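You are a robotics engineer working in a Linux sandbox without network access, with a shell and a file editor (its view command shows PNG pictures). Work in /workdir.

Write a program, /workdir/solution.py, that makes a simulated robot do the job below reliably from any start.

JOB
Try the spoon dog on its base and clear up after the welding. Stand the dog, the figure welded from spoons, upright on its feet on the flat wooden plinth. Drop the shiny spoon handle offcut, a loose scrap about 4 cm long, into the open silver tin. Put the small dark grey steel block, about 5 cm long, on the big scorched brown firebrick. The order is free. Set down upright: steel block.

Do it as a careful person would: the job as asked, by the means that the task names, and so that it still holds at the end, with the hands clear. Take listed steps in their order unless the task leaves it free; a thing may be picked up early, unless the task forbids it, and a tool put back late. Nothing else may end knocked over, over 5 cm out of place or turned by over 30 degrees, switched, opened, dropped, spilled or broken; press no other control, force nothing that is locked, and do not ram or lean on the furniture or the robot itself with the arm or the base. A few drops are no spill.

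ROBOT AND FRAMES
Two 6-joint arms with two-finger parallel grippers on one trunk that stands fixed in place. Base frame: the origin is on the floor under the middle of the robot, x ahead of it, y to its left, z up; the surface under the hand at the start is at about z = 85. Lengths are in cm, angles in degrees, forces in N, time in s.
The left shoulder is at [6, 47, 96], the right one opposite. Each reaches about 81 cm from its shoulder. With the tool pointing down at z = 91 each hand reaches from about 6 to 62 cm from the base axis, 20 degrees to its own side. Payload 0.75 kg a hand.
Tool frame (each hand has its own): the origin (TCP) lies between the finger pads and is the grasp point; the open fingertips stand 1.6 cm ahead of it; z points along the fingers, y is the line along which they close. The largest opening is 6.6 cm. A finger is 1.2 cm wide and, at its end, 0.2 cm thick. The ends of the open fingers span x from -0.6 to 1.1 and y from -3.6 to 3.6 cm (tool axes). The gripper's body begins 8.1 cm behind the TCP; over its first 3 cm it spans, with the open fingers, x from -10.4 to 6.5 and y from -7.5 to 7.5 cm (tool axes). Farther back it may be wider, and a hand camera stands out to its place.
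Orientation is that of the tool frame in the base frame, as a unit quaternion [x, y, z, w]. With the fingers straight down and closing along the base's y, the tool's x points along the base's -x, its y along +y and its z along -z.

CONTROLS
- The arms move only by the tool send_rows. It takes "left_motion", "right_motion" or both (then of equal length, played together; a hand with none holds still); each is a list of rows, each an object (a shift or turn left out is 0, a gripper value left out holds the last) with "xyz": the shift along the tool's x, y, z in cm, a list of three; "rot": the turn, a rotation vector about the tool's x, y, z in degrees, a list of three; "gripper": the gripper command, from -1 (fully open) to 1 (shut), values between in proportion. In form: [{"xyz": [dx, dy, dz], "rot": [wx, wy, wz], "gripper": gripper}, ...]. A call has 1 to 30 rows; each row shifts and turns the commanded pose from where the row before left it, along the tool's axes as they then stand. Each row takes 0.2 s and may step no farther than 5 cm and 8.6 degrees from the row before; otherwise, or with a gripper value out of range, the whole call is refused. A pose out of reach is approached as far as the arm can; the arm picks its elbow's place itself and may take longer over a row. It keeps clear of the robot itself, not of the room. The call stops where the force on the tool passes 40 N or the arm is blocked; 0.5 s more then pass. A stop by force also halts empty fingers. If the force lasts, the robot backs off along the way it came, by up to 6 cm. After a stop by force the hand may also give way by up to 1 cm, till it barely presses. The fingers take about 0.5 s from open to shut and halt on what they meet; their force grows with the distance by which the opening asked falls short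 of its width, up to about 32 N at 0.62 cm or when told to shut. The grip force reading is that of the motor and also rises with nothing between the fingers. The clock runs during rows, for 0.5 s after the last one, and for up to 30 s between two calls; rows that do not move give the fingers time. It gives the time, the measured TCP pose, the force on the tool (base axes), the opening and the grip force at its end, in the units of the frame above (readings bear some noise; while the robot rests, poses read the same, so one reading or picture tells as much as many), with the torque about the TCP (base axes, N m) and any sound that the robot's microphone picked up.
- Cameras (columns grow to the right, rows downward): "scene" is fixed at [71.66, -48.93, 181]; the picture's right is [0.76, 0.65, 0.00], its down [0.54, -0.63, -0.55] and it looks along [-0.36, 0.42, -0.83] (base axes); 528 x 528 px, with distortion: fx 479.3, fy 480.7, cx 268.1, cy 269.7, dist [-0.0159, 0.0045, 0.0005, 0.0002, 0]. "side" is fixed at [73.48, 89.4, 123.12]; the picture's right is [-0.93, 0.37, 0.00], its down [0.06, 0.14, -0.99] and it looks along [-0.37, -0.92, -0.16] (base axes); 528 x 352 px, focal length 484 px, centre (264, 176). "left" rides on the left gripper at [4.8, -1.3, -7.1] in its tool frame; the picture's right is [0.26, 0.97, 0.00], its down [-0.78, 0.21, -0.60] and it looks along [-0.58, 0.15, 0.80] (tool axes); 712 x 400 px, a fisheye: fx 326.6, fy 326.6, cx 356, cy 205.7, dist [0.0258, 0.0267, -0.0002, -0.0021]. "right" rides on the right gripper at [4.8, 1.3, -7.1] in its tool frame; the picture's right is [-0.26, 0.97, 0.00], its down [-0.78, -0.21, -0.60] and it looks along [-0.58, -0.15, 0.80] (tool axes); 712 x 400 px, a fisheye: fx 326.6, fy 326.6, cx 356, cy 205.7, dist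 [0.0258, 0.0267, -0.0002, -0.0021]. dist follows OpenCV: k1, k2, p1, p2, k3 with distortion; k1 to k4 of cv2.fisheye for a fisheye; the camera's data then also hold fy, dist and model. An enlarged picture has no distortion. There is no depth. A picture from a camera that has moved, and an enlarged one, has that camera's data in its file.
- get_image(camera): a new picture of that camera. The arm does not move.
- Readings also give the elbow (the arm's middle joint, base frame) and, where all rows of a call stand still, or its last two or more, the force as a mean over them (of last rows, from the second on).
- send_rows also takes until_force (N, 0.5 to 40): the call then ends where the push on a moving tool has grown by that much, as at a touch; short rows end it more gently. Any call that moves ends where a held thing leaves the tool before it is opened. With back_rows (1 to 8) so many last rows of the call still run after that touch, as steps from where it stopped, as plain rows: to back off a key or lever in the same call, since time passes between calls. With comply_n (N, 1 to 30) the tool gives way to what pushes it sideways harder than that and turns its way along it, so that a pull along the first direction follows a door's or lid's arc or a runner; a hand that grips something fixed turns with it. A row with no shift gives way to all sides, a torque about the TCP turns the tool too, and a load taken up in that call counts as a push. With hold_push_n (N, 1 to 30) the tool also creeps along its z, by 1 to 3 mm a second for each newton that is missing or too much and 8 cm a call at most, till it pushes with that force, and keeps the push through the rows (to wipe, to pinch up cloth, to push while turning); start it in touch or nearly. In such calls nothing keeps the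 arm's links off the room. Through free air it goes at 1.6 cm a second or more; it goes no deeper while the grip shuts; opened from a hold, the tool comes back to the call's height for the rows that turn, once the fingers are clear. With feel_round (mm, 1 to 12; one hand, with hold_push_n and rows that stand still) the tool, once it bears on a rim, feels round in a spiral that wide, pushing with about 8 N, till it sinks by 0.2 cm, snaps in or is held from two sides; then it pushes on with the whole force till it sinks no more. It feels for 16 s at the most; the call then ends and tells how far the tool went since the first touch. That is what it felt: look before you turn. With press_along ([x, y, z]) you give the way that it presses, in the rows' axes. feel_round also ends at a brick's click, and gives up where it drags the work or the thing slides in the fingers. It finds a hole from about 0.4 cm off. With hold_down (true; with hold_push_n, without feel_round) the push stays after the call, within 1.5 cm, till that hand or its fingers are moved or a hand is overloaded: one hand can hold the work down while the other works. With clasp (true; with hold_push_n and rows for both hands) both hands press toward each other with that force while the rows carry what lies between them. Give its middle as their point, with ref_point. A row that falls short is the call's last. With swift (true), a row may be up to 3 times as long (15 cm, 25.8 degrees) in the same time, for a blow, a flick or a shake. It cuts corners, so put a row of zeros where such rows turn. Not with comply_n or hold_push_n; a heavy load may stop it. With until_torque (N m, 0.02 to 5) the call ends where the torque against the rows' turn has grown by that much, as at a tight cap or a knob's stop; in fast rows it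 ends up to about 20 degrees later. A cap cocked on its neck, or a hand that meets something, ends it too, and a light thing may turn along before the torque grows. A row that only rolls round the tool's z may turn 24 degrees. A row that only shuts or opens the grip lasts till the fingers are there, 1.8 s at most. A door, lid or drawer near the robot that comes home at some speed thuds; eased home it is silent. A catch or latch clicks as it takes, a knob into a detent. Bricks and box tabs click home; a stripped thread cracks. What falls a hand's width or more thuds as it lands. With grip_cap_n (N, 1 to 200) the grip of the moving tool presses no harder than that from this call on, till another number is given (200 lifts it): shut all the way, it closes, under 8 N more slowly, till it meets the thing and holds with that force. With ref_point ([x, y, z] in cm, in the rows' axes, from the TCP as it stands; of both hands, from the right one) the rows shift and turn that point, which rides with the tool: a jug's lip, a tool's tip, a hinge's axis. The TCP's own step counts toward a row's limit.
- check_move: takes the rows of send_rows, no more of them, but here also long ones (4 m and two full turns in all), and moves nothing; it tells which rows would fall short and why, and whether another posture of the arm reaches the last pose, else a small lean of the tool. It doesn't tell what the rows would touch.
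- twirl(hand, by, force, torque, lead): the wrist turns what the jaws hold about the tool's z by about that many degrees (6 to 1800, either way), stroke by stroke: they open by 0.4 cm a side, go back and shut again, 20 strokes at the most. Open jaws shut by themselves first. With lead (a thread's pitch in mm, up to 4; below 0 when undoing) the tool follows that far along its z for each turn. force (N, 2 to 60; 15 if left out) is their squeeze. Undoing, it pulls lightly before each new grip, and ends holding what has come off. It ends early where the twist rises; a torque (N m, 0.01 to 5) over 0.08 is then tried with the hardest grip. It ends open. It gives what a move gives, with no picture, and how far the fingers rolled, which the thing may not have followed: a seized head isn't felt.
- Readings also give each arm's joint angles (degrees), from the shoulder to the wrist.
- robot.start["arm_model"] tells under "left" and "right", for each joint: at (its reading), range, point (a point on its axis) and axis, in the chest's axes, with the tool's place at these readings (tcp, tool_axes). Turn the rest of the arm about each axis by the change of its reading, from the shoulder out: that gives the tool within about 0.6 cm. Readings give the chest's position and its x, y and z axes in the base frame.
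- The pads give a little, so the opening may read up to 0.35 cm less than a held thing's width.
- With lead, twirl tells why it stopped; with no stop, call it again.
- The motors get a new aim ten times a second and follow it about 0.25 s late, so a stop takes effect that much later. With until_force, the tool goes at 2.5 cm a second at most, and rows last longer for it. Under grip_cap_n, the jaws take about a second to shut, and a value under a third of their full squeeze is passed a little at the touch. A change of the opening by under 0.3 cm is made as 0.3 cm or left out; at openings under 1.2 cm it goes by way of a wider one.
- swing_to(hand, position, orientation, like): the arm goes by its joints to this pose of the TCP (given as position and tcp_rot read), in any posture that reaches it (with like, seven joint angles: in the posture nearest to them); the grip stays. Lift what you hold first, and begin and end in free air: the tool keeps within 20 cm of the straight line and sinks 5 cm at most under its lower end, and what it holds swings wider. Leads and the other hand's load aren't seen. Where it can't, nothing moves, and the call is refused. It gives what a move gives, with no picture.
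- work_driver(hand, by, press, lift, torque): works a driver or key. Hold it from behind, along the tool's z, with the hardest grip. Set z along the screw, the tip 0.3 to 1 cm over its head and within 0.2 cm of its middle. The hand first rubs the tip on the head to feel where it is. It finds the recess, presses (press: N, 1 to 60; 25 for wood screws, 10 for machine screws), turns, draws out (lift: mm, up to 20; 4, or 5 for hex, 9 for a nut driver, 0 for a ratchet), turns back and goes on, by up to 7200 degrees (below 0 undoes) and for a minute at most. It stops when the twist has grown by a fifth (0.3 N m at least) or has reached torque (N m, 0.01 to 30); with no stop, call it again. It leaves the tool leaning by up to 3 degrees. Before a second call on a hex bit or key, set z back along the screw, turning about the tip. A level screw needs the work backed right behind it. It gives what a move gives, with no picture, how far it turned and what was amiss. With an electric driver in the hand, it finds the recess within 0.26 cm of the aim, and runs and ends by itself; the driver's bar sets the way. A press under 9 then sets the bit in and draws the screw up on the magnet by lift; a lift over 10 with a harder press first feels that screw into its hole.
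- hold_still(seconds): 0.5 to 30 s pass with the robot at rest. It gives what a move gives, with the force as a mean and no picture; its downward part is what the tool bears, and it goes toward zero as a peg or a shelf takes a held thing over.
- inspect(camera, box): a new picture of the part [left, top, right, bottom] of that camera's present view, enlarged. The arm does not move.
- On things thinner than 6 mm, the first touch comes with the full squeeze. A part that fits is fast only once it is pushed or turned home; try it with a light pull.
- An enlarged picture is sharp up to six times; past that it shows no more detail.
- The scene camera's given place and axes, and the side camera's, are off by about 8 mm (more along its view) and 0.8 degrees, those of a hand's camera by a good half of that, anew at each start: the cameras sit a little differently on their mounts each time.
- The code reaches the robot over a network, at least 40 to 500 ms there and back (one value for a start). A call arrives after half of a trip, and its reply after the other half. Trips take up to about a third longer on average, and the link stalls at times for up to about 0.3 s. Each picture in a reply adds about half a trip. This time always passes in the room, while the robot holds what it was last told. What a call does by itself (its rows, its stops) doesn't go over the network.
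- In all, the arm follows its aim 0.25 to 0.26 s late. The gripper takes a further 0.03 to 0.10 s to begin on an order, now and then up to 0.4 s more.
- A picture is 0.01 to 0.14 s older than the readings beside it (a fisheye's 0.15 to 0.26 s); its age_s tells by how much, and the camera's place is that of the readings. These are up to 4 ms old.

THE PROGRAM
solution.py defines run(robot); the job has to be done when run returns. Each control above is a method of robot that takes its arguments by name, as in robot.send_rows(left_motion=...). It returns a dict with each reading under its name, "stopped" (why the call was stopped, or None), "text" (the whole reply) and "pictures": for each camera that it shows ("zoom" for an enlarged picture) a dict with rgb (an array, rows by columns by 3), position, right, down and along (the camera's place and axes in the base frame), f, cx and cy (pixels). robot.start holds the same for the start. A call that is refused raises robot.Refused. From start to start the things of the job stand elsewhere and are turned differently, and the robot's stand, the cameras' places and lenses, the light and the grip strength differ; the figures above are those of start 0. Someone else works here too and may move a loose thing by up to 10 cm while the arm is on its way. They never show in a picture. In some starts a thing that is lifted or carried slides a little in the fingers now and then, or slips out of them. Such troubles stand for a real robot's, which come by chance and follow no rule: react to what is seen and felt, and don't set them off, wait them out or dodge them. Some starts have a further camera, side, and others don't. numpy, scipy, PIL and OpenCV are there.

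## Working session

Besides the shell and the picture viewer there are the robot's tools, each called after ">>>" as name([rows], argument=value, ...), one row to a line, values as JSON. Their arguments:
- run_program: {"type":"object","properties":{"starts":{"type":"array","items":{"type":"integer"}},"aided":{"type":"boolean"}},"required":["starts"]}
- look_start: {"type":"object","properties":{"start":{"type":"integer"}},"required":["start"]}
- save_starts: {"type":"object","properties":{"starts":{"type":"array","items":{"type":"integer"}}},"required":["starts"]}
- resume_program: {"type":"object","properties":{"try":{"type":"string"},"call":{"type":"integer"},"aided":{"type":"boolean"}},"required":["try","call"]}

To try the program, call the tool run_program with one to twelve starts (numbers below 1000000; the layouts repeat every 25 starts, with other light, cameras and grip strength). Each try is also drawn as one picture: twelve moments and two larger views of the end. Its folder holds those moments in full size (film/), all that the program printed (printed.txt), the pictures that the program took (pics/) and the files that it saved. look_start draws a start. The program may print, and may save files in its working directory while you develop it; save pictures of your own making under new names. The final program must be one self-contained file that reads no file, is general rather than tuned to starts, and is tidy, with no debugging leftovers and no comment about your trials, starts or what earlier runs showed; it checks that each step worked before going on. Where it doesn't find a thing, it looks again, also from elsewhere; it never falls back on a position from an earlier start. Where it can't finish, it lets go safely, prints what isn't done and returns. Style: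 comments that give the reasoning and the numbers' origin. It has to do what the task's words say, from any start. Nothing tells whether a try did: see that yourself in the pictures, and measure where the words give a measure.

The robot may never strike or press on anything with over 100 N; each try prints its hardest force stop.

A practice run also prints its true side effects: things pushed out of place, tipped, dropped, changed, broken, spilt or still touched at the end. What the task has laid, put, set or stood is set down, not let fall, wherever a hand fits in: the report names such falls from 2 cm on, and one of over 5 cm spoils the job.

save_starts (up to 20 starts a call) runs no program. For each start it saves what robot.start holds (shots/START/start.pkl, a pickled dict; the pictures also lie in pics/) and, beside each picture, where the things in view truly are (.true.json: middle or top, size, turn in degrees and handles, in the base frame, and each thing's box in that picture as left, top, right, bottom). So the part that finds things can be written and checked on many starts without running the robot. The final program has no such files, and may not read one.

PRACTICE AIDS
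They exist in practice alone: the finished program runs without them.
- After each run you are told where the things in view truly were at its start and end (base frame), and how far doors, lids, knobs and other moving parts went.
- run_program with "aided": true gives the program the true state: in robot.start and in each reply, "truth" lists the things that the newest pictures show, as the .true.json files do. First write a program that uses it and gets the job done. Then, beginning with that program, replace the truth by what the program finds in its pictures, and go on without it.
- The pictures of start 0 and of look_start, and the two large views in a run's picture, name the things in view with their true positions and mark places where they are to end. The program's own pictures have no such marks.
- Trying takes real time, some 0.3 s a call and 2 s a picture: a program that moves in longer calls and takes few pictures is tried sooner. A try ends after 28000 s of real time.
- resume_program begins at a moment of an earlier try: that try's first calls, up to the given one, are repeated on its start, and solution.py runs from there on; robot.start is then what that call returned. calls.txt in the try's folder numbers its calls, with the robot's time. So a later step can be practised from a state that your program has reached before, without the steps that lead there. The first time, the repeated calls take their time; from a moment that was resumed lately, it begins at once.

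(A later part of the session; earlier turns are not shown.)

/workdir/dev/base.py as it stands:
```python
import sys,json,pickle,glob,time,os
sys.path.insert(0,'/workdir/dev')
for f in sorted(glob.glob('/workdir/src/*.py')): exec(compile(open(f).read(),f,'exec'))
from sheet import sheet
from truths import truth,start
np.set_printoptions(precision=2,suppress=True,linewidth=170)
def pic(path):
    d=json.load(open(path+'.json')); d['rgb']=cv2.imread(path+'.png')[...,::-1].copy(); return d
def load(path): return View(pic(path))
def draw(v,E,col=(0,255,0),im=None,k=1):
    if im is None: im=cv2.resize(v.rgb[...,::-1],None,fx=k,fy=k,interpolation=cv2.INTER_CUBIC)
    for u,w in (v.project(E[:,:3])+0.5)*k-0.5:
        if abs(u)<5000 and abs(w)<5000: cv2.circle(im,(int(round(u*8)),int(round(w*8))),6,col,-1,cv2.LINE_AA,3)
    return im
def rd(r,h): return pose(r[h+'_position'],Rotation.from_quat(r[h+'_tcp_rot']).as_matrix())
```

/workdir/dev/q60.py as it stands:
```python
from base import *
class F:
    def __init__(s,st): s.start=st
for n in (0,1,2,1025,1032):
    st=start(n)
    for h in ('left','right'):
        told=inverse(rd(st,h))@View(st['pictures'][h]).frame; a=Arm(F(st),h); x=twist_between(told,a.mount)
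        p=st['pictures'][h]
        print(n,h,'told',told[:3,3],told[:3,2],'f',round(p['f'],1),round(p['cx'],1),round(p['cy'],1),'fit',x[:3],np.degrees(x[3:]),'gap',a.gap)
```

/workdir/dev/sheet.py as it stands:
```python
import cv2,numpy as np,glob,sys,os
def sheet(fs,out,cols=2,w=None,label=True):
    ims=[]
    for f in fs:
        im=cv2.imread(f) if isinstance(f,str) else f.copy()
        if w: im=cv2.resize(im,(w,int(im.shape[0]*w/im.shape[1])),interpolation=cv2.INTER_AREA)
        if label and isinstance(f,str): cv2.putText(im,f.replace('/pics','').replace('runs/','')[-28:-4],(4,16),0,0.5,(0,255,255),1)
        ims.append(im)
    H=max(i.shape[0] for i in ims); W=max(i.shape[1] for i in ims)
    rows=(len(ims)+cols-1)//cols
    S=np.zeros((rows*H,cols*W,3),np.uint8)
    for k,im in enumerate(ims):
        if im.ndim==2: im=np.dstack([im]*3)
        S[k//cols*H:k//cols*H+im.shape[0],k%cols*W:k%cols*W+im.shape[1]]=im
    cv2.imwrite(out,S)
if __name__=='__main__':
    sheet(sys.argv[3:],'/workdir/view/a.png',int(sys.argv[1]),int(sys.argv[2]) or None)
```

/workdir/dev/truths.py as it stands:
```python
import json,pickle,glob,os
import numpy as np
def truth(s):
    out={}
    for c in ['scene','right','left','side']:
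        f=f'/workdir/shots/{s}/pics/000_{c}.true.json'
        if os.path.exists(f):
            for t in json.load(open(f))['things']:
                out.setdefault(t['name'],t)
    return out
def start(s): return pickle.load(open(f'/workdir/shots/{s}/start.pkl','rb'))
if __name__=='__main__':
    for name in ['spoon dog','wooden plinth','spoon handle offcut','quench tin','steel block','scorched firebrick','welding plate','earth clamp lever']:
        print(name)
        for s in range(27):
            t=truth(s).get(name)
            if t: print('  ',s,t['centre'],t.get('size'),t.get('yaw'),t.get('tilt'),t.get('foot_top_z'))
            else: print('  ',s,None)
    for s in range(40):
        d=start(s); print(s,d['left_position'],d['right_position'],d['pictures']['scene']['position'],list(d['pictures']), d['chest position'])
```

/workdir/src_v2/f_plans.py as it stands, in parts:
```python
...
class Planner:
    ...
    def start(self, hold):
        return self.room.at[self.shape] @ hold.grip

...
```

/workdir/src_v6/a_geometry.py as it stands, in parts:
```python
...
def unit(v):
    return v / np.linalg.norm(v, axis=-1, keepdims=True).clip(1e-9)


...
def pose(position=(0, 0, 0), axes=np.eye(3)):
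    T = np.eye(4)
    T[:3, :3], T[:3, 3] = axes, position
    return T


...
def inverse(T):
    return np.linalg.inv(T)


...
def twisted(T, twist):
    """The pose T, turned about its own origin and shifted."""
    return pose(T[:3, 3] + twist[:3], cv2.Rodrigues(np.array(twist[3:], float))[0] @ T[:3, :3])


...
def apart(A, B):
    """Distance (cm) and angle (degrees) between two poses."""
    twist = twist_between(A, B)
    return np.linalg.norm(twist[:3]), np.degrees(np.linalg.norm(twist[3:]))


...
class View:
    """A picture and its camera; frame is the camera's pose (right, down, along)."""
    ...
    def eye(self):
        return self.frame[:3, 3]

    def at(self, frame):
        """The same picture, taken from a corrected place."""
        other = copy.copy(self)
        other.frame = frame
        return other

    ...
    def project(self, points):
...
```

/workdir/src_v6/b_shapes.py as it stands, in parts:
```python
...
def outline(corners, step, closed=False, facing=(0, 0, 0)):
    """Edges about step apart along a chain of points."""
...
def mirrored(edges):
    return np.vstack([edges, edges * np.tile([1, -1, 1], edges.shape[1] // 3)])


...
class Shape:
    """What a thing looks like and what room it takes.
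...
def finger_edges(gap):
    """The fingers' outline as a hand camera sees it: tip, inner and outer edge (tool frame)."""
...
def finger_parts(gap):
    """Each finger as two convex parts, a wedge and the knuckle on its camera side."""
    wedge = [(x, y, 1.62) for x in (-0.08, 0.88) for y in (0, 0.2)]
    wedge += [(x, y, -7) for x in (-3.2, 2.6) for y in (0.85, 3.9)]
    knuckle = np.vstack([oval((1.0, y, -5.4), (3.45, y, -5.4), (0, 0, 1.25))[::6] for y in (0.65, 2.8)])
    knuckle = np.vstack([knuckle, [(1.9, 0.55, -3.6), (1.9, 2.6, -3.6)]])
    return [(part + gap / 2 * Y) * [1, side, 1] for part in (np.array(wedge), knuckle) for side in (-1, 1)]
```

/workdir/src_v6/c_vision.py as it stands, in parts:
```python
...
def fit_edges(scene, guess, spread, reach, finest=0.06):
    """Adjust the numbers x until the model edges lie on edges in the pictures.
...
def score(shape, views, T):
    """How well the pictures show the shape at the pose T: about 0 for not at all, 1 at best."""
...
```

```bash
cd /workdir; sed -n '/^class View/,$p' src/a_geometry.py
```

```text
class View:
    """A picture and its camera; frame is the camera's pose (right, down, along)."""

    def __init__(self, picture):
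        self.rgb = np.ascontiguousarray(picture["rgb"])
        u, _, vt = np.linalg.svd(np.column_stack([picture[k] for k in ("right", "down", "along")]))
        self.frame = pose(picture["position"], u @ vt)
        self.focal = np.array([picture["f"], picture.get("fy", picture["f"])], float)
        self.centre = np.array([picture["cx"], picture["cy"]], float)
        self.lens = picture.get("model")
        self.dist = np.array(picture.get("dist", np.zeros(5)), float)
        # The tone has two channels, brightness and warmth (red over blue). In logarithms a
        # contrast is the same in light and in shade; the 30 keeps the grain of the blacks
        # from counting. Warmth is faint and grainy, so it is doubled and smoothed more.
        logs = np.log(self.rgb.astype(np.float32) + 30)
        self.tone = np.dstack([cv2.GaussianBlur(logs.mean(2), (0, 0), 0.7),
                               cv2.GaussianBlur(2 * (logs[..., 0] - logs[..., 2]), (0, 0), 1.3)])
        self.open = np.ones(self.rgb.shape[:2], np.uint8)  # 0 where the robot hides the room
        self.shrunk = {}

    @property
    def eye(self):
        return self.frame[:3, 3]

    def at(self, frame):
        """The same picture, taken from a corrected place."""
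        other = copy.copy(self)
        other.frame = frame
        return other

    def without(self, hulls, margin=2):
        """The same picture, with convex bodies (each a set of points) counted as unseen."""
        other = copy.copy(self)
        hidden = np.zeros_like(self.open)
        for points in hulls:
            cv2.fillConvexPoly(hidden, cv2.convexHull(self.project(points).astype(np.int32)), 1)
        other.open = self.open & (1 - cv2.dilate(hidden, np.ones((2 * margin + 1,) * 2)))
        return other

    def project(self, points):
        q = (np.asarray(points, float) - self.eye) @ self.frame[:3, :3]
        k = self.dist  # OpenCV's lens models, held in check far outside the picture
        if self.lens == "fisheye":
            r = np.hypot(q[..., 0], q[..., 1]) + 1e-9
            angle = np.arctan2(r, q[..., 2])
            a2 = np.minimum(angle, 1.5) ** 2
            xy = q[..., :2] * (angle * (1 + a2 * (k[0] + a2 * (k[1] + a2 * (k[2] + a2 * k[3])))) / r)[..., None]
        else:
            xy = q[..., :2] / np.maximum(q[..., 2:], 1e-3)
            if self.lens == "radial":
                x, y = xy[..., 0], xy[..., 1]
                r2 = np.minimum(x * x + y * y, 1.5)
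                gain = 1 + r2 * (k[0] + r2 * (k[1] + r2 * k[4]))
                xy = np.stack([x * gain + 2 * k[2] * x * y + k[3] * (r2 + 2 * x * x),
                               y * gain + 2 * k[3] * x * y + k[2] * (r2 + 2 * y * y)], -1)
        return (xy * self.focal + self.centre).clip(-1e4, 1e4)

    def sample(self, image, uv):
        """Values of a picture-sized array at the pixels uv (0 outside the picture)."""
        flat = uv.reshape(-1, uv.shape[-2], 2).astype(np.float32)
        values = cv2.remap(image, flat[..., 0], flat[..., 1], cv2.INTER_LINEAR)
        return values.reshape(uv.shape[:-1] + image.shape[2:])

    def shows(self, uv):
        """Whether the pixels lie in the picture, off its blurred border, and are not hidden."""
        height, width = self.open.shape
        within = (uv > 4).all(-1) & (uv[..., 0] < width - 5) & (uv[..., 1] < height - 5)
        return within & (self.sample(self.open, uv) > 0)
```

```bash
cd /workdir/dev && cat > q61.py <<'EOF'
from base import *
def old(view,told,gap):
    x=np.zeros(6)
    for reach, finest in ((1.0, 0.2), (0.4, 0.025)):
        x = fit_edges(lambda x: [(view.at(twisted(told, x)), finger_edges(gap))], x, [0.4] * 3 + [0.008] * 3, reach, finest)
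    return twisted(told,x)
def new(view,told,gap):
    fingers=Shape("fingers",finger_edges(gap),finger_parts(gap),0.05,None,0.5)
    def fitted(mount,reach,finest):
        return twisted(mount,fit_edges(lambda x: [(view.at(twisted(mount, x)), fingers.edges)], np.zeros(6), [0.4] * 3 + [0.008] * 3, reach, finest))
    fits=[fitted(fitted(told@pose(d),0.8,0.15),0.4,0.025) for d in product((0,-.7,.7),(0,-.7,.7),(0,-1.2,1.2))]
    sc=[score(fingers,[view.at(m)],np.eye(4)) for m in fits]
    best=fits[int(np.argmax(sc))]
    near=[apart(m,best)[0]<0.3 for m in fits]
    return best,max(sc),sum(near),max([s for s,k in zip(sc,near) if not k],default=0),fingers
nums=sorted(int(os.path.basename(d)) for d in glob.glob('/workdir/shots/*'))[int(sys.argv[1])::2]
out=[]
for n in nums:
    st=start(n)
    for h in ('left','right'):
        v=View(st['pictures'][h]); told=inverse(rd(st,h))@v.frame; gap=st[h+'_finger_gap']; t0=time.time()
        a=old(v,told,gap); b,s,k,s2,F=new(v,told,gap)
        out.append((n,h,(inverse(told)@b)[:3,3],apart(a,b)[0],score(F,[v.at(a)],np.eye(4)),s,k,s2,time.time()-t0,told[:3,3],b))
pickle.dump(out,open(f'/tmp/m{sys.argv[1]}.pkl','wb'))
EOF
(python3 q61.py 0 & python3 q61.py 1; wait); python3 - <<'EOF'
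import pickle,numpy as np
np.set_printoptions(precision=2,suppress=True)
o=pickle.load(open('/tmp/m0.pkl','rb'))+pickle.load(open('/tmp/m1.pkl','rb'))
D=np.array([r[2] for r in o]); print(len(o),'mean',D.mean(0),'std',D.std(0),'max',np.abs(D).max(0),'time',np.mean([r[8] for r in o]))
print('best score',np.percentile([r[5] for r in o],[0,5,50,100]),'n agreeing',np.percentile([r[6] for r in o],[0,5,50,100]),'rival',np.percentile([r[7] for r in o],[50,95,100]))
print('old-new',np.percentile([r[3] for r in o],[50,90,95,100]))
for r in o:
    if r[3]>0.2 or r[5]<0.6 or r[5]-r[7]<0.1: print(r[0],r[1],r[2],'diff %.2f old %.2f new %.2f k %d rival %.2f'%r[3:8])
EOF
```

```text
164 mean [-0.01 -0.   -0.03] std [0.29 0.28 0.55] max [0.8  0.84 1.62] time 0.3928031136349934
best score [0.8  0.84 0.9  0.96] n agreeing [ 8. 11. 17. 24.] rival [0.73 0.83 0.85]
old-new [0.02 0.03 0.04 2.19]
0 right [ 0.5  -0.26  0.12] diff 0.02 old 0.90 new 0.90 k 17 rival 0.81
2 right [-0.08 -0.12 -0.06] diff 0.02 old 0.91 new 0.91 k 20 rival 0.81
4 right [-0.55 -0.37  0.02] diff 0.02 old 0.89 new 0.89 k 11 rival 0.80
8 right [ 0.05  0.17 -1.2 ] diff 0.03 old 0.87 new 0.87 k 16 rival 0.84
10 right [-0.29 -0.3   0.55] diff 0.02 old 0.84 new 0.84 k 13 rival 0.81
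22 right [-0.16 -0.44  0.34] diff 0.03 old 0.82 new 0.82 k 11 rival 0.81
26 right [-0.33  0.37  0.04] diff 0.03 old 0.90 new 0.91 k 15 rival 0.85
28 right [ 0.15 -0.24 -0.26] diff 0.02 old 0.88 new 0.88 k 21 rival 0.83
32 right [-0.27  0.13 -0.16] diff 0.03 old 0.93 new 0.94 k 20 rival 0.84
36 right [-0.06  0.11 -0.92] diff 0.03 old 0.85 new 0.85 k 13 rival 0.82
38 right [ 0.01  0.34 -0.24] diff 0.02 old 0.87 new 0.88 k 15 rival 0.84
2000 right [ 0.32  0.11 -0.23] diff 0.02 old 0.89 new 0.89 k 22 rival 0.82
2002 right [ 0.02  0.16 -1.24] diff 0.04 old 0.90 new 0.90 k 16 rival 0.80
2010 right [-0.17 -0.19 -0.6 ] diff 0.03 old 0.82 new 0.82 k 13 rival 0.77
2014 right [ 0.17 -0.33 -0.26] diff 0.01 old 0.90 new 0.90 k 18 rival 0.81
2026 right [-0.12 -0.29 -0.28] diff 0.02 old 0.92 new 0.92 k 17 rival 0.82
2036 right [0.12 0.04 0.4 ] diff 0.02 old 0.84 new 0.84 k 16 rival 0.82
1 right [ 0.09  0.02 -1.62] diff 0.03 old 0.90 new 0.90 k 12 rival 0.81
5 right [-0.06  0.23 -0.16] diff 0.03 old 0.87 new 0.87 k 21 rival 0.83
9 right [ 0.44  0.1  -0.1 ] diff 0.01 old 0.94 new 0.94 k 15 rival 0.84
11 right [-0.35  0.28 -1.44] diff 1.39 old 0.80 new 0.85 k 8 rival 0.81
13 right [ 0.13  0.11 -0.17] diff 0.01 old 0.89 new 0.89 k 22 rival 0.81
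15 left [ 0.07  0.24 -0.06] diff 0.02 old 0.80 new 0.80 k 19 rival 0.72
27 right [ 0.18  0.24 -0.3 ] diff 0.02 old 0.92 new 0.92 k 17 rival 0.83
33 right [ 0.4  -0.35  0.36] diff 0.01 old 0.93 new 0.93 k 20 rival 0.84
39 left [-0.14  0.02 -0.71] diff 0.04 old 0.82 new 0.82 k 19 rival 0.73
39 right [-0.19 -0.2  -0.17] diff 0.02 old 0.90 new 0.90 k 15 rival 0.82
1032 left [0.04 0.84 0.49] diff 2.19 old 0.28 new 0.92 k 11 rival 0.51
1032 right [-0.16  0.29  0.56] diff 0.02 old 0.91 new 0.91 k 15 rival 0.82
2001 right [ 0.21  0.06 -0.1 ] diff 0.02 old 0.89 new 0.89 k 17 rival 0.81
2007 right [-0.53 -0.16  0.34] diff 0.02 old 0.92 new 0.92 k 16 rival 0.82
2011 right [-0.57  0.13 -0.3 ] diff 0.02 old 0.82 new 0.82 k 12 rival 0.82
2021 right [ 0.13  0.29 -0.87] diff 0.03 old 0.88 new 0.88 k 18 rival 0.83
2027 right [-0.57  0.04 -0.46] diff 0.02 old 0.87 new 0.87 k 15 rival 0.80
2039 right [-0.29  0.   -0.66] diff 0.03 old 0.89 new 0.89 k 15 rival 0.80
```

```bash
cd /workdir/dev && cat > q62.py <<'EOF'
from base import *
def fits(view,told,gap):
    fingers=Shape("fingers",finger_edges(gap),finger_parts(gap),0.05,None,0.5)
    def fitted(mount,reach,finest):
        return twisted(mount,fit_edges(lambda x: [(view.at(twisted(mount, x)), fingers.edges)], np.zeros(6), [0.4] * 3 + [0.008] * 3, reach, finest))
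    f=[fitted(fitted(told@pose(d),0.8,0.15),0.4,0.025) for d in product((0,-.7,.7),(0,-.7,.7),(0,-1.2,1.2))]
    return sorted(((score(fingers,[view.at(m)],np.eye(4)),m) for m in f),key=lambda m:-m[0])
ims=[]
for n in (22,2011,11):
    st=start(n); h='right'; v=View(st['pictures'][h]); told=inverse(rd(st,h))@v.frame; gap=st[h+'_finger_gap']
    F=fits(v,told,gap); b=F[0]; r=[f for f in F if apart(f[1],b[1])[0]>0.3][0]
    print(n,b[0],(inverse(told)@b[1])[:3,3],r[0],(inverse(told)@r[1])[:3,3])
    v.rgb=(255*(v.rgb/255.)**0.55).astype(np.uint8)
    im=draw(v.at(b[1]),finger_edges(gap),k=2); im=draw(v.at(r[1]),finger_edges(gap),(0,0,255),im,k=2); ims.append(im[150:760])
cv2.imwrite('../view/a.png',np.vstack(ims[:2]))
EOF
python3 q62.py
```

```text
22 0.8198832611149781 [-0.16 -0.44  0.34] 0.8063563664131718 [ 0.37 -0.85  1.57]
2011 0.8217382436668378 [-0.57  0.13 -0.3 ] 0.8167857492994121 [-0.09 -0.29  0.84]
11 0.8514143338488888 [-0.35  0.28 -1.44] 0.8107693578486204 [ 0.08 -0.18 -0.18]
```

View /workdir/view/a.png

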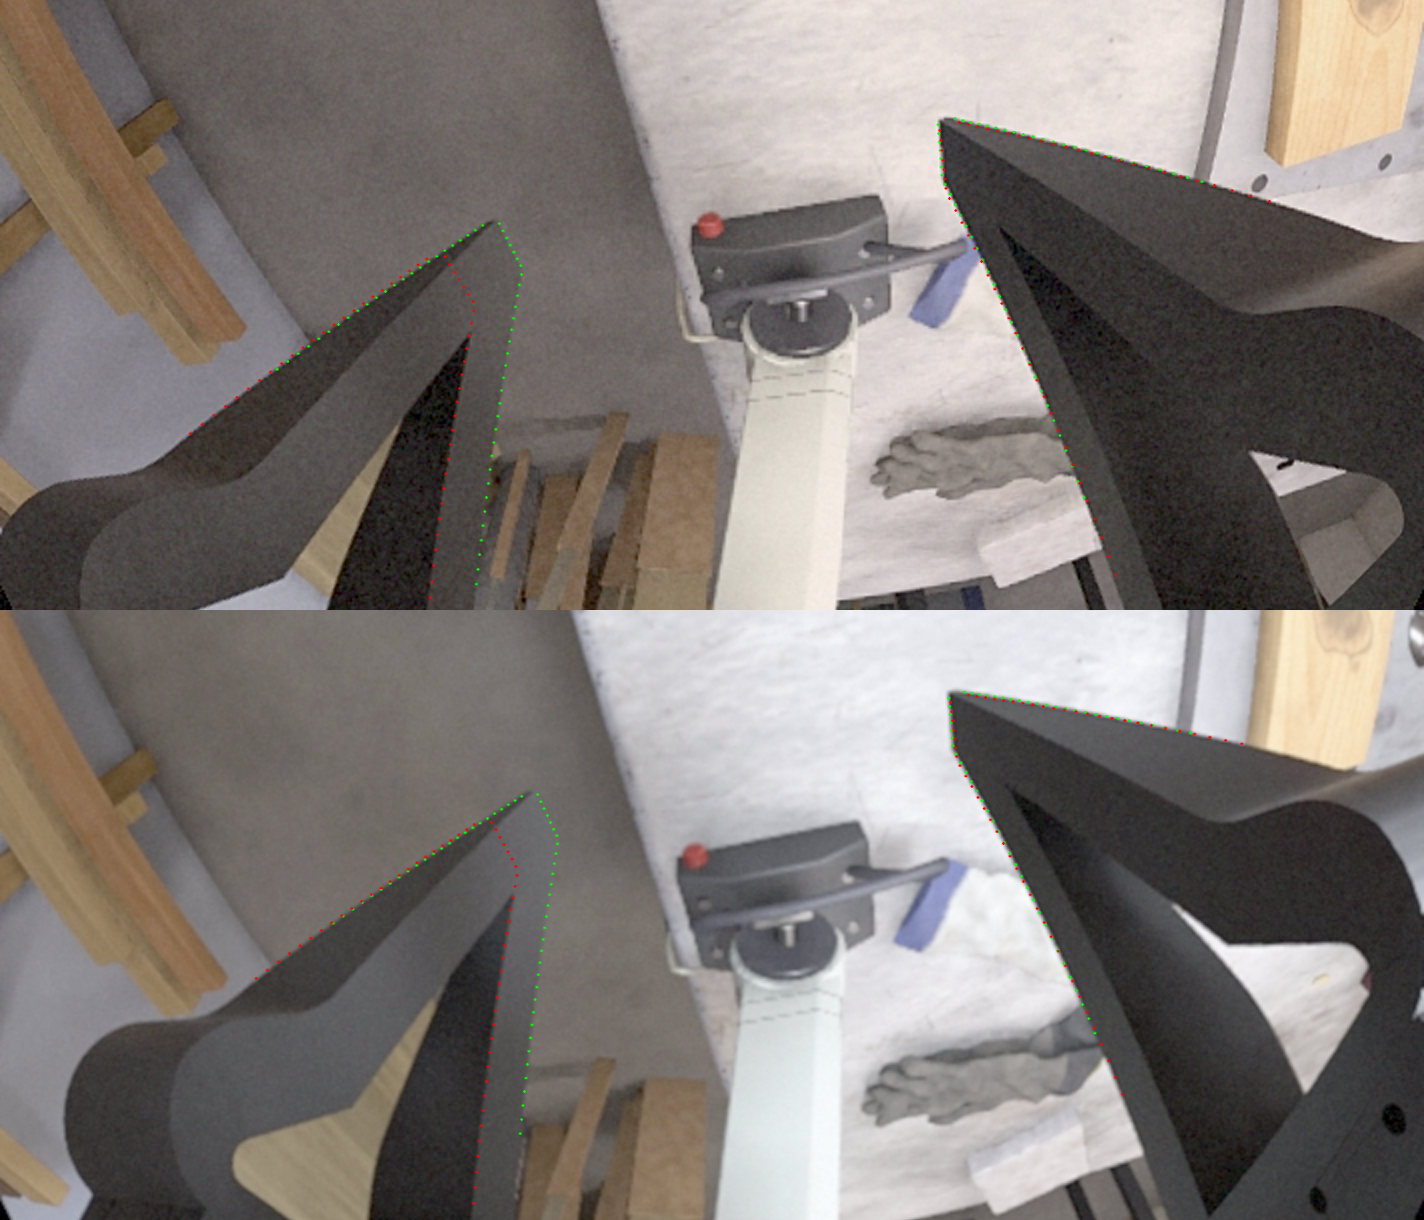

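```bash
cd /workdir/dev && cat > q63.py <<'EOF'
from base import *
from scipy.optimize import least_squares
o=pickle.load(open('/tmp/m0.pkl','rb'))+pickle.load(open('/tmp/m1.pkl','rb')); M={(r[0],r[1]):r[10] for r in o}
v=View(start(22)['pictures']['right']).at(M[22,'right']); gap=6.6
px=lambda u,w:np.array([(u+.5)/2-.5,(w+150+.5)/2-.5])
def both(P): return np.array([P+[0,gap/2,0]])*[[1,-1,1],[1,1,1]]
A=least_squares(lambda P:(v.project(both(P))-[px(468,338),px(1000,228)]).ravel(),[.5,.3,0.5]); print(A.x,A.fun)
def res(P):
    uv=v.project(both(np.r_[P,-3])); out=[]
    for p,a,b in zip(uv,(px(468,338),px(1000,228)),(px(432,605),px(1150,600))): out.append(np.cross(unit(b-a),p-a))
    return out
B=least_squares(res,[1,.5]); print(B.x,B.fun)
views=[View(start(n)['pictures'][h]).at(M[n,h]) for n in range(0,24) for h in('left','right')]
def E(x):
    e=outline([(x[0],x[1],A.x[2]),(x[2],x[3],-3)],0.2); e[:,1]+=gap/2; return mirrored(e)
x=fit_edges(lambda x:[(w,E(x)) for w in views],np.r_[A.x[:2],B.x],[.5]*4,0.15,0.02); print(x)
ims=[]
for w in (views[0],views[5],views[22],views[45]):
    w.rgb=(255*(w.rgb/255.)**0.55).astype(np.uint8); ims.append(draw(w,E(x),(0,0,255),draw(w,finger_edges(gap))))
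cv2.imwrite('../view/a.png',np.vstack([np.hstack(ims[:2]),np.hstack(ims[2:])]))
EOF
python3 q63.py 2>&1 | grep -v Warn
```

```text
  for p,a,b in zip(uv,(px(468,338),px(1000,228)),(px(432,605),px(1150,600))): out.append(np.cross(unit(b-a),p-a))
[ 0.26  0.2  -0.29] [-0.14 -0.71  0.13  0.63]
[-0.64  0.3 ] [ 0. -0.]
[ 0.2   0.2  -0.77  0.47]
```

View /workdir/view/a.png

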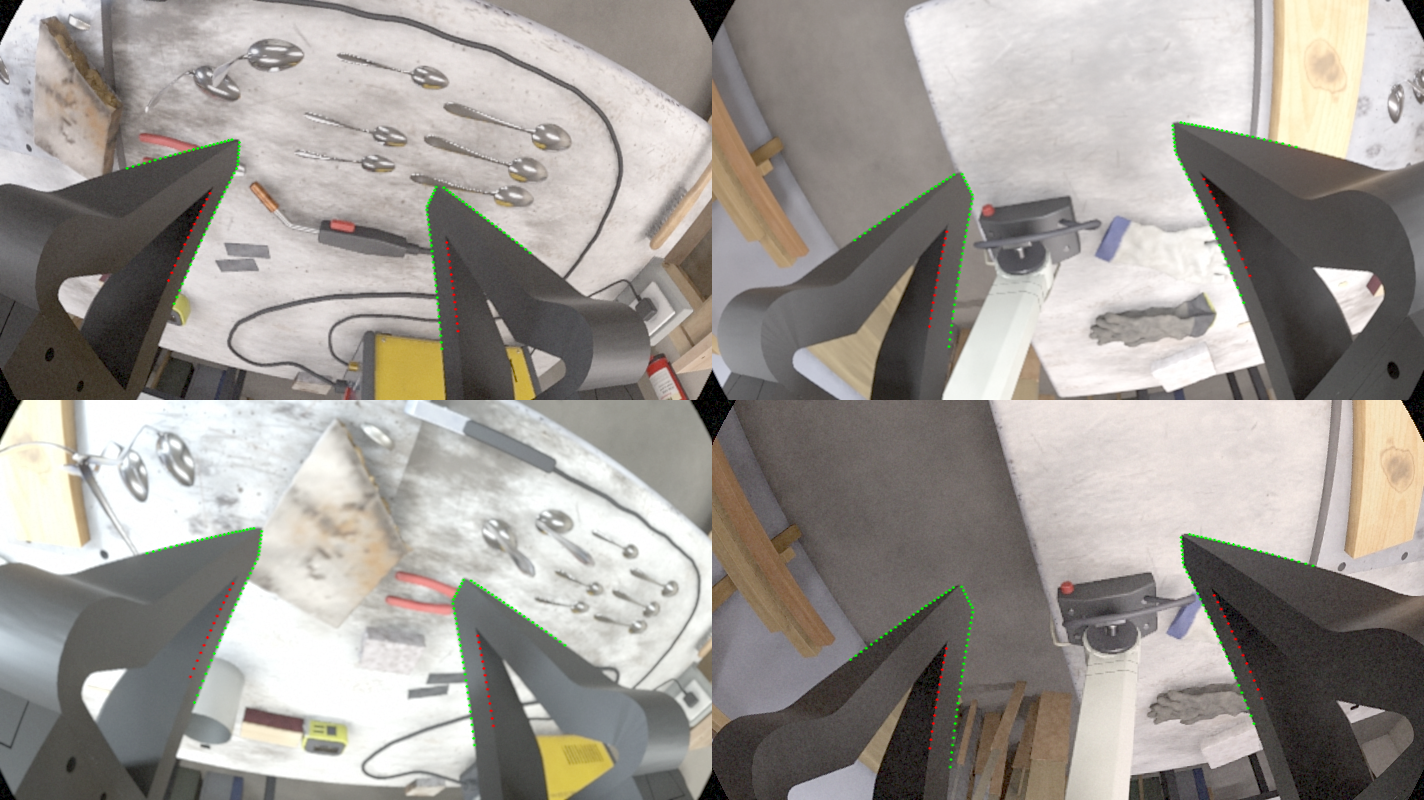

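```bash
cd /workdir && cat dev/q61.py && cat dev/q63.py && grep -n "finger" src/b_shapes.py && sed -n 1,140p src/d_arm.py
```

```text
from base import *
def old(view,told,gap):
    x=np.zeros(6)
    for reach, finest in ((1.0, 0.2), (0.4, 0.025)):
        x = fit_edges(lambda x: [(view.at(twisted(told, x)), finger_edges(gap))], x, [0.4] * 3 + [0.008] * 3, reach, finest)
    return twisted(told,x)
def new(view,told,gap):
    fingers=Shape("fingers",finger_edges(gap),finger_parts(gap),0.05,None,0.5)
    def fitted(mount,reach,finest):
        return twisted(mount,fit_edges(lambda x: [(view.at(twisted(mount, x)), fingers.edges)], np.zeros(6), [0.4] * 3 + [0.008] * 3, reach, finest))
    fits=[fitted(fitted(told@pose(d),0.8,0.15),0.4,0.025) for d in product((0,-.7,.7),(0,-.7,.7),(0,-1.2,1.2))]
    sc=[score(fingers,[view.at(m)],np.eye(4)) for m in fits]
    best=fits[int(np.argmax(sc))]
    near=[apart(m,best)[0]<0.3 for m in fits]
    return best,max(sc),sum(near),max([s for s,k in zip(sc,near) if not k],default=0),fingers
nums=sorted(int(os.path.basename(d)) for d in glob.glob('/workdir/shots/*'))[int(sys.argv[1])::2]
out=[]
for n in nums:
    st=start(n)
    for h in ('left','right'):
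        v=View(st['pictures'][h]); told=inverse(rd(st,h))@v.frame; gap=st[h+'_finger_gap']; t0=time.time()
        a=old(v,told,gap); b,s,k,s2,F=new(v,told,gap)
        out.append((n,h,(inverse(told)@b)[:3,3],apart(a,b)[0],score(F,[v.at(a)],np.eye(4)),s,k,s2,time.time()-t0,told[:3,3],b))
pickle.dump(out,open(f'/tmp/m{sys.argv[1]}.pkl','wb'))
from base import *
from scipy.optimize import least_squares
o=pickle.load(open('/tmp/m0.pkl','rb'))+pickle.load(open('/tmp/m1.pkl','rb')); M={(r[0],r[1]):r[10] for r in o}
v=View(start(22)['pictures']['right']).at(M[22,'right']); gap=6.6
px=lambda u,w:np.array([(u+.5)/2-.5,(w+150+.5)/2-.5])
def both(P): return np.array([P+[0,gap/2,0]])*[[1,-1,1],[1,1,1]]
A=least_squares(lambda P:(v.project(both(P))-[px(468,338),px(1000,228)]).ravel(),[.5,.3,0.5]); print(A.x,A.fun)
def res(P):
    uv=v.project(both(np.r_[P,-3])); out=[]
    for p,a,b in zip(uv,(px(468,338),px(1000,228)),(px(432,605),px(1150,600))): out.append(np.cross(unit(b-a),p-a))
    return out
B=least_squares(res,[1,.5]); print(B.x,B.fun)
views=[View(start(n)['pictures'][h]).at(M[n,h]) for n in range(0,24) for h in('left','right')]
def E(x):
    e=outline([(x[0],x[1],A.x[2]),(x[2],x[3],-3)],0.2); e[:,1]+=gap/2; return mirrored(e)
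x=fit_edges(lambda x:[(w,E(x)) for w in views],np.r_[A.x[:2],B.x],[.5]*4,0.15,0.02); print(x)
ims=[]
for w in (views[0],views[5],views[22],views[45]):
    w.rgb=(255*(w.rgb/255.)**0.55).astype(np.uint8); ims.append(draw(w,E(x),(0,0,255),draw(w,finger_edges(gap))))
cv2.imwrite('../view/a.png',np.vstack([np.hstack(ims[:2]),np.hstack(ims[2:])]))
150:    shape.body = np.vstack([shape.body, border(corners, height, 0, 0.3)])  # so close that no finger's edge fits between
219:def finger_edges(gap):
220:    """The fingers' outline as a hand camera sees it: tip, inner and outer edge (tool frame)."""
228:def finger_parts(gap):
229:    """Each finger as two convex parts, a wedge and the knuckle on its camera side."""


# ---------------------------------------------------------------------- arms
# Link lengths and the elbow's set-off are those of robot.start["arm_model"].

UPPER_ARM, FOREARM, HAND, SET_OFF = 30.58, 30.0, 20.0, 11.23
FULL_GAP = 6.6
TOOL_AXES = np.column_stack([-Z, Y, X])  # the tool's axes in those of the last link
DOWN = np.column_stack([-X, Y, -Z])


def forward(shoulder, q):
    """Tool pose, and a point on and the axis of each joint, at the angles q (degrees)."""
    swing = turn(Z, q[0])
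    elbow = shoulder + swing @ turn(Y, q[1] + SET_OFF) @ Z * UPPER_ARM
    fore = swing @ turn(Y, q[1] + q[2] - 90)
    wrist = elbow + fore[:, 0] * FOREARM
    rolled = fore @ turn(X, q[3])
    last = rolled @ turn(Y, q[4]) @ turn(X, q[5])
    points = np.array([shoulder, shoulder, elbow, wrist, wrist, wrist])
    axes = np.array([Z, swing[:, 1], swing[:, 1], fore[:, 0], rolled[:, 1], last[:, 0]])
    return pose(wrist + last[:, 0] * HAND, last @ TOOL_AXES), points, axes


def joint_angles(shoulder, T):
    """The elbow-up posture for a tool pose, or for many; out of reach, the arm is left straight."""
    d = T[..., :3, 3] - HAND * T[..., :3, 2] - shoulder
    span = np.linalg.norm(d, axis=-1)
    upper, fore = (np.arccos(np.clip((a * a + span * span - b * b) / (2 * a * span), -1, 1))
                   for a, b in ((UPPER_ARM, FOREARM), (FOREARM, UPPER_ARM)))
    swing, lean = np.arctan2(d[..., 1], d[..., 0]), np.arccos(d[..., 2] / span)
    side = np.stack([-np.sin(swing), np.cos(swing), 0 * swing], -1)
    ahead = np.sin(lean + fore)[..., None] * np.cross(side, Z) + np.cos(lean + fore)[..., None] * Z
    M = np.stack([ahead, side, np.cross(ahead, side)], -2) @ T[..., :3, :3] @ TOOL_AXES.T
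    q = [swing, lean - upper, upper + fore, np.arctan2(M[..., 1, 0], -M[..., 2, 0]),
         np.arccos(M[..., 0, 0].clip(-1, 1)), np.arctan2(M[..., 0, 1], M[..., 0, 2])]
    return np.degrees(np.stack(q, -1)) + [0, -SET_OFF, SET_OFF, 0, 0, 0]


def joint_twists(shoulder, q):
    """Columns: the tool's twist per radian of each joint."""
    T, points, axes = forward(shoulder, q)
    return np.hstack([np.cross(axes, T[:3, 3] - points), axes]).T


def pointing(azimuth, tilt):
    """Tool axes: fingers down, swung out toward the azimuth by tilt, closing level."""
    return turn(Z, azimuth) @ turn(Y, -tilt) @ DOWN


class Arm:
    """One arm, moved in the room's frame.

    The tool lies off its readings much as if each joint were read a few degrees wrong.
    Each hand picture that matches the bench measures that error; the offsets of the
    joints, and of the arm's foot in the room, are fitted to those measurements, with most
    weight on the ones made in a like posture.
    """

    OFFSETS = np.r_[np.radians([1.5, 2, 2, 3, 3, 3]), 1.8, 1.8, 0.4]  # their likely size
    # The joints' ranges less 7 degrees or more. Under 32 degrees the elbow is nearly straight, and
    # under 15 the wrist's two rolls line up and would have to spin.
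    LOWEST, HIGHEST = np.array([(-115, 115), (-70, 62), (32, 160), (-160, 160), (15, 119), (-166, 166)]).T
    # Degrees by which each joint stays behind its order, fitted to small moves to and fro and
    # cut by a tenth against overshoot. The shoulder's share, and its sag, grow per cm of reach.
    STICK = np.array([0.1, 0.23, 0.34, 0.12, 0.2, 0.15])
    STICK_MORE, SAG = np.outer([0.0145, 0.033], np.eye(6)[1])

    def __init__(self, robot, side):
        self.robot, self.side, self.sign = robot, side, 1 if side == "left" else -1
        self.shoulder = np.array([6.0, 47.0 * self.sign, 96.0])
        self.foot, self.bias = self.shoulder, np.zeros(6)  # the shoulder in the room's frame; the joints' offsets
        self.home = pose((24, 47 * self.sign, 114), DOWN)
        self.measured, self.located = [], False
        self.ways = np.zeros(6)  # the sense in which each joint last moved
        self.note(robot.start)
        self.order, self.bearing = self.read, None  # bearing: where the tool would be if nothing held it up
        self.mount = self.find_mount(View(robot.start["pictures"][side]))

    def note(self, reply):
        """Keep this arm's readings from a reply."""
        self.read = pose(reply[self.side + "_position"],
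                         Rotation.from_quat(reply[self.side + "_tcp_rot"]).as_matrix())
        self.gap, self.squeeze = reply[self.side + "_finger_gap"], reply[self.side + "_grip_force"]

    def find_mount(self, view):
        """The camera's pose in the tool frame. It sits up to 1 cm off; the fingers show how."""
        x, told = np.zeros(6), inverse(self.read) @ view.frame
        for reach, finest in ((1.0, 0.2), (0.4, 0.025)):
            x = fit_edges(lambda x: [(view.at(twisted(told, x)), finger_edges(self.gap))],
                          x, [0.4] * 3 + [0.008] * 3, reach, finest)
        return twisted(told, x)

    def error(self, read):
        """The twist from a read pose to the true one, its covariance, and the fitted offsets."""
        q = joint_angles(self.shoulder, read)
        H, b = np.diag(self.OFFSETS ** -2.0), np.zeros(9)
        for then, A, twist, doubt in self.measured:
            # Play and sag: a fifth of a degree a joint on the spot, more in other postures.
            loose = np.radians(0.2 + 0.012 * np.linalg.norm(q - then)) * A[:, :6]
            weighted = np.linalg.solve(doubt + loose @ loose.T + 1e-3 * A[:, 6:] @ A[:, 6:].T, A).T
            H, b = H + weighted @ A, b + weighted @ twist
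        A, offsets = self.slopes(q), np.linalg.solve(H, b)
        return A @ offsets, A @ np.linalg.solve(H, A.T), offsets

    def slopes(self, q):
        """The tool's twist for each of the nine offsets."""
        return np.hstack([joint_twists(self.shoulder, q), np.eye(6, 3)])

    @property
    def tool(self):
        """The tool's true pose, as far as it is known."""
        return twisted(self.read, self.error(self.read)[0])

    def reading_for(self, T):
        """What the arm reads when the tool truly has the pose T."""
        read = T
        for _ in range(3):
            read = twisted(T, -self.error(read)[0])
        return read

    def posture(self, T):
        return joint_angles(self.foot, T)

    def slack(self, T):
        """Degrees left to the nearest joint limit at the tool pose (or poses) T."""
        q = self.posture(T) - self.bias
        return np.minimum(q - self.LOWEST, self.HIGHEST - q).min(-1)

    def send(self, rows):
        """Play the rows. Two still rows at the end let the arm, 0.25 s late, come to rest."""
        rows = rows + [{}, {}]
        for first in range(0, len(rows), 30):
            reply = self.robot.send_rows(**{self.side + "_motion": rows[first:first + 30]})
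            self.note(reply)
            self.reply = reply
            if reply["stopped"] or "out of reach" in reply["text"]:
                return False
        return True
```

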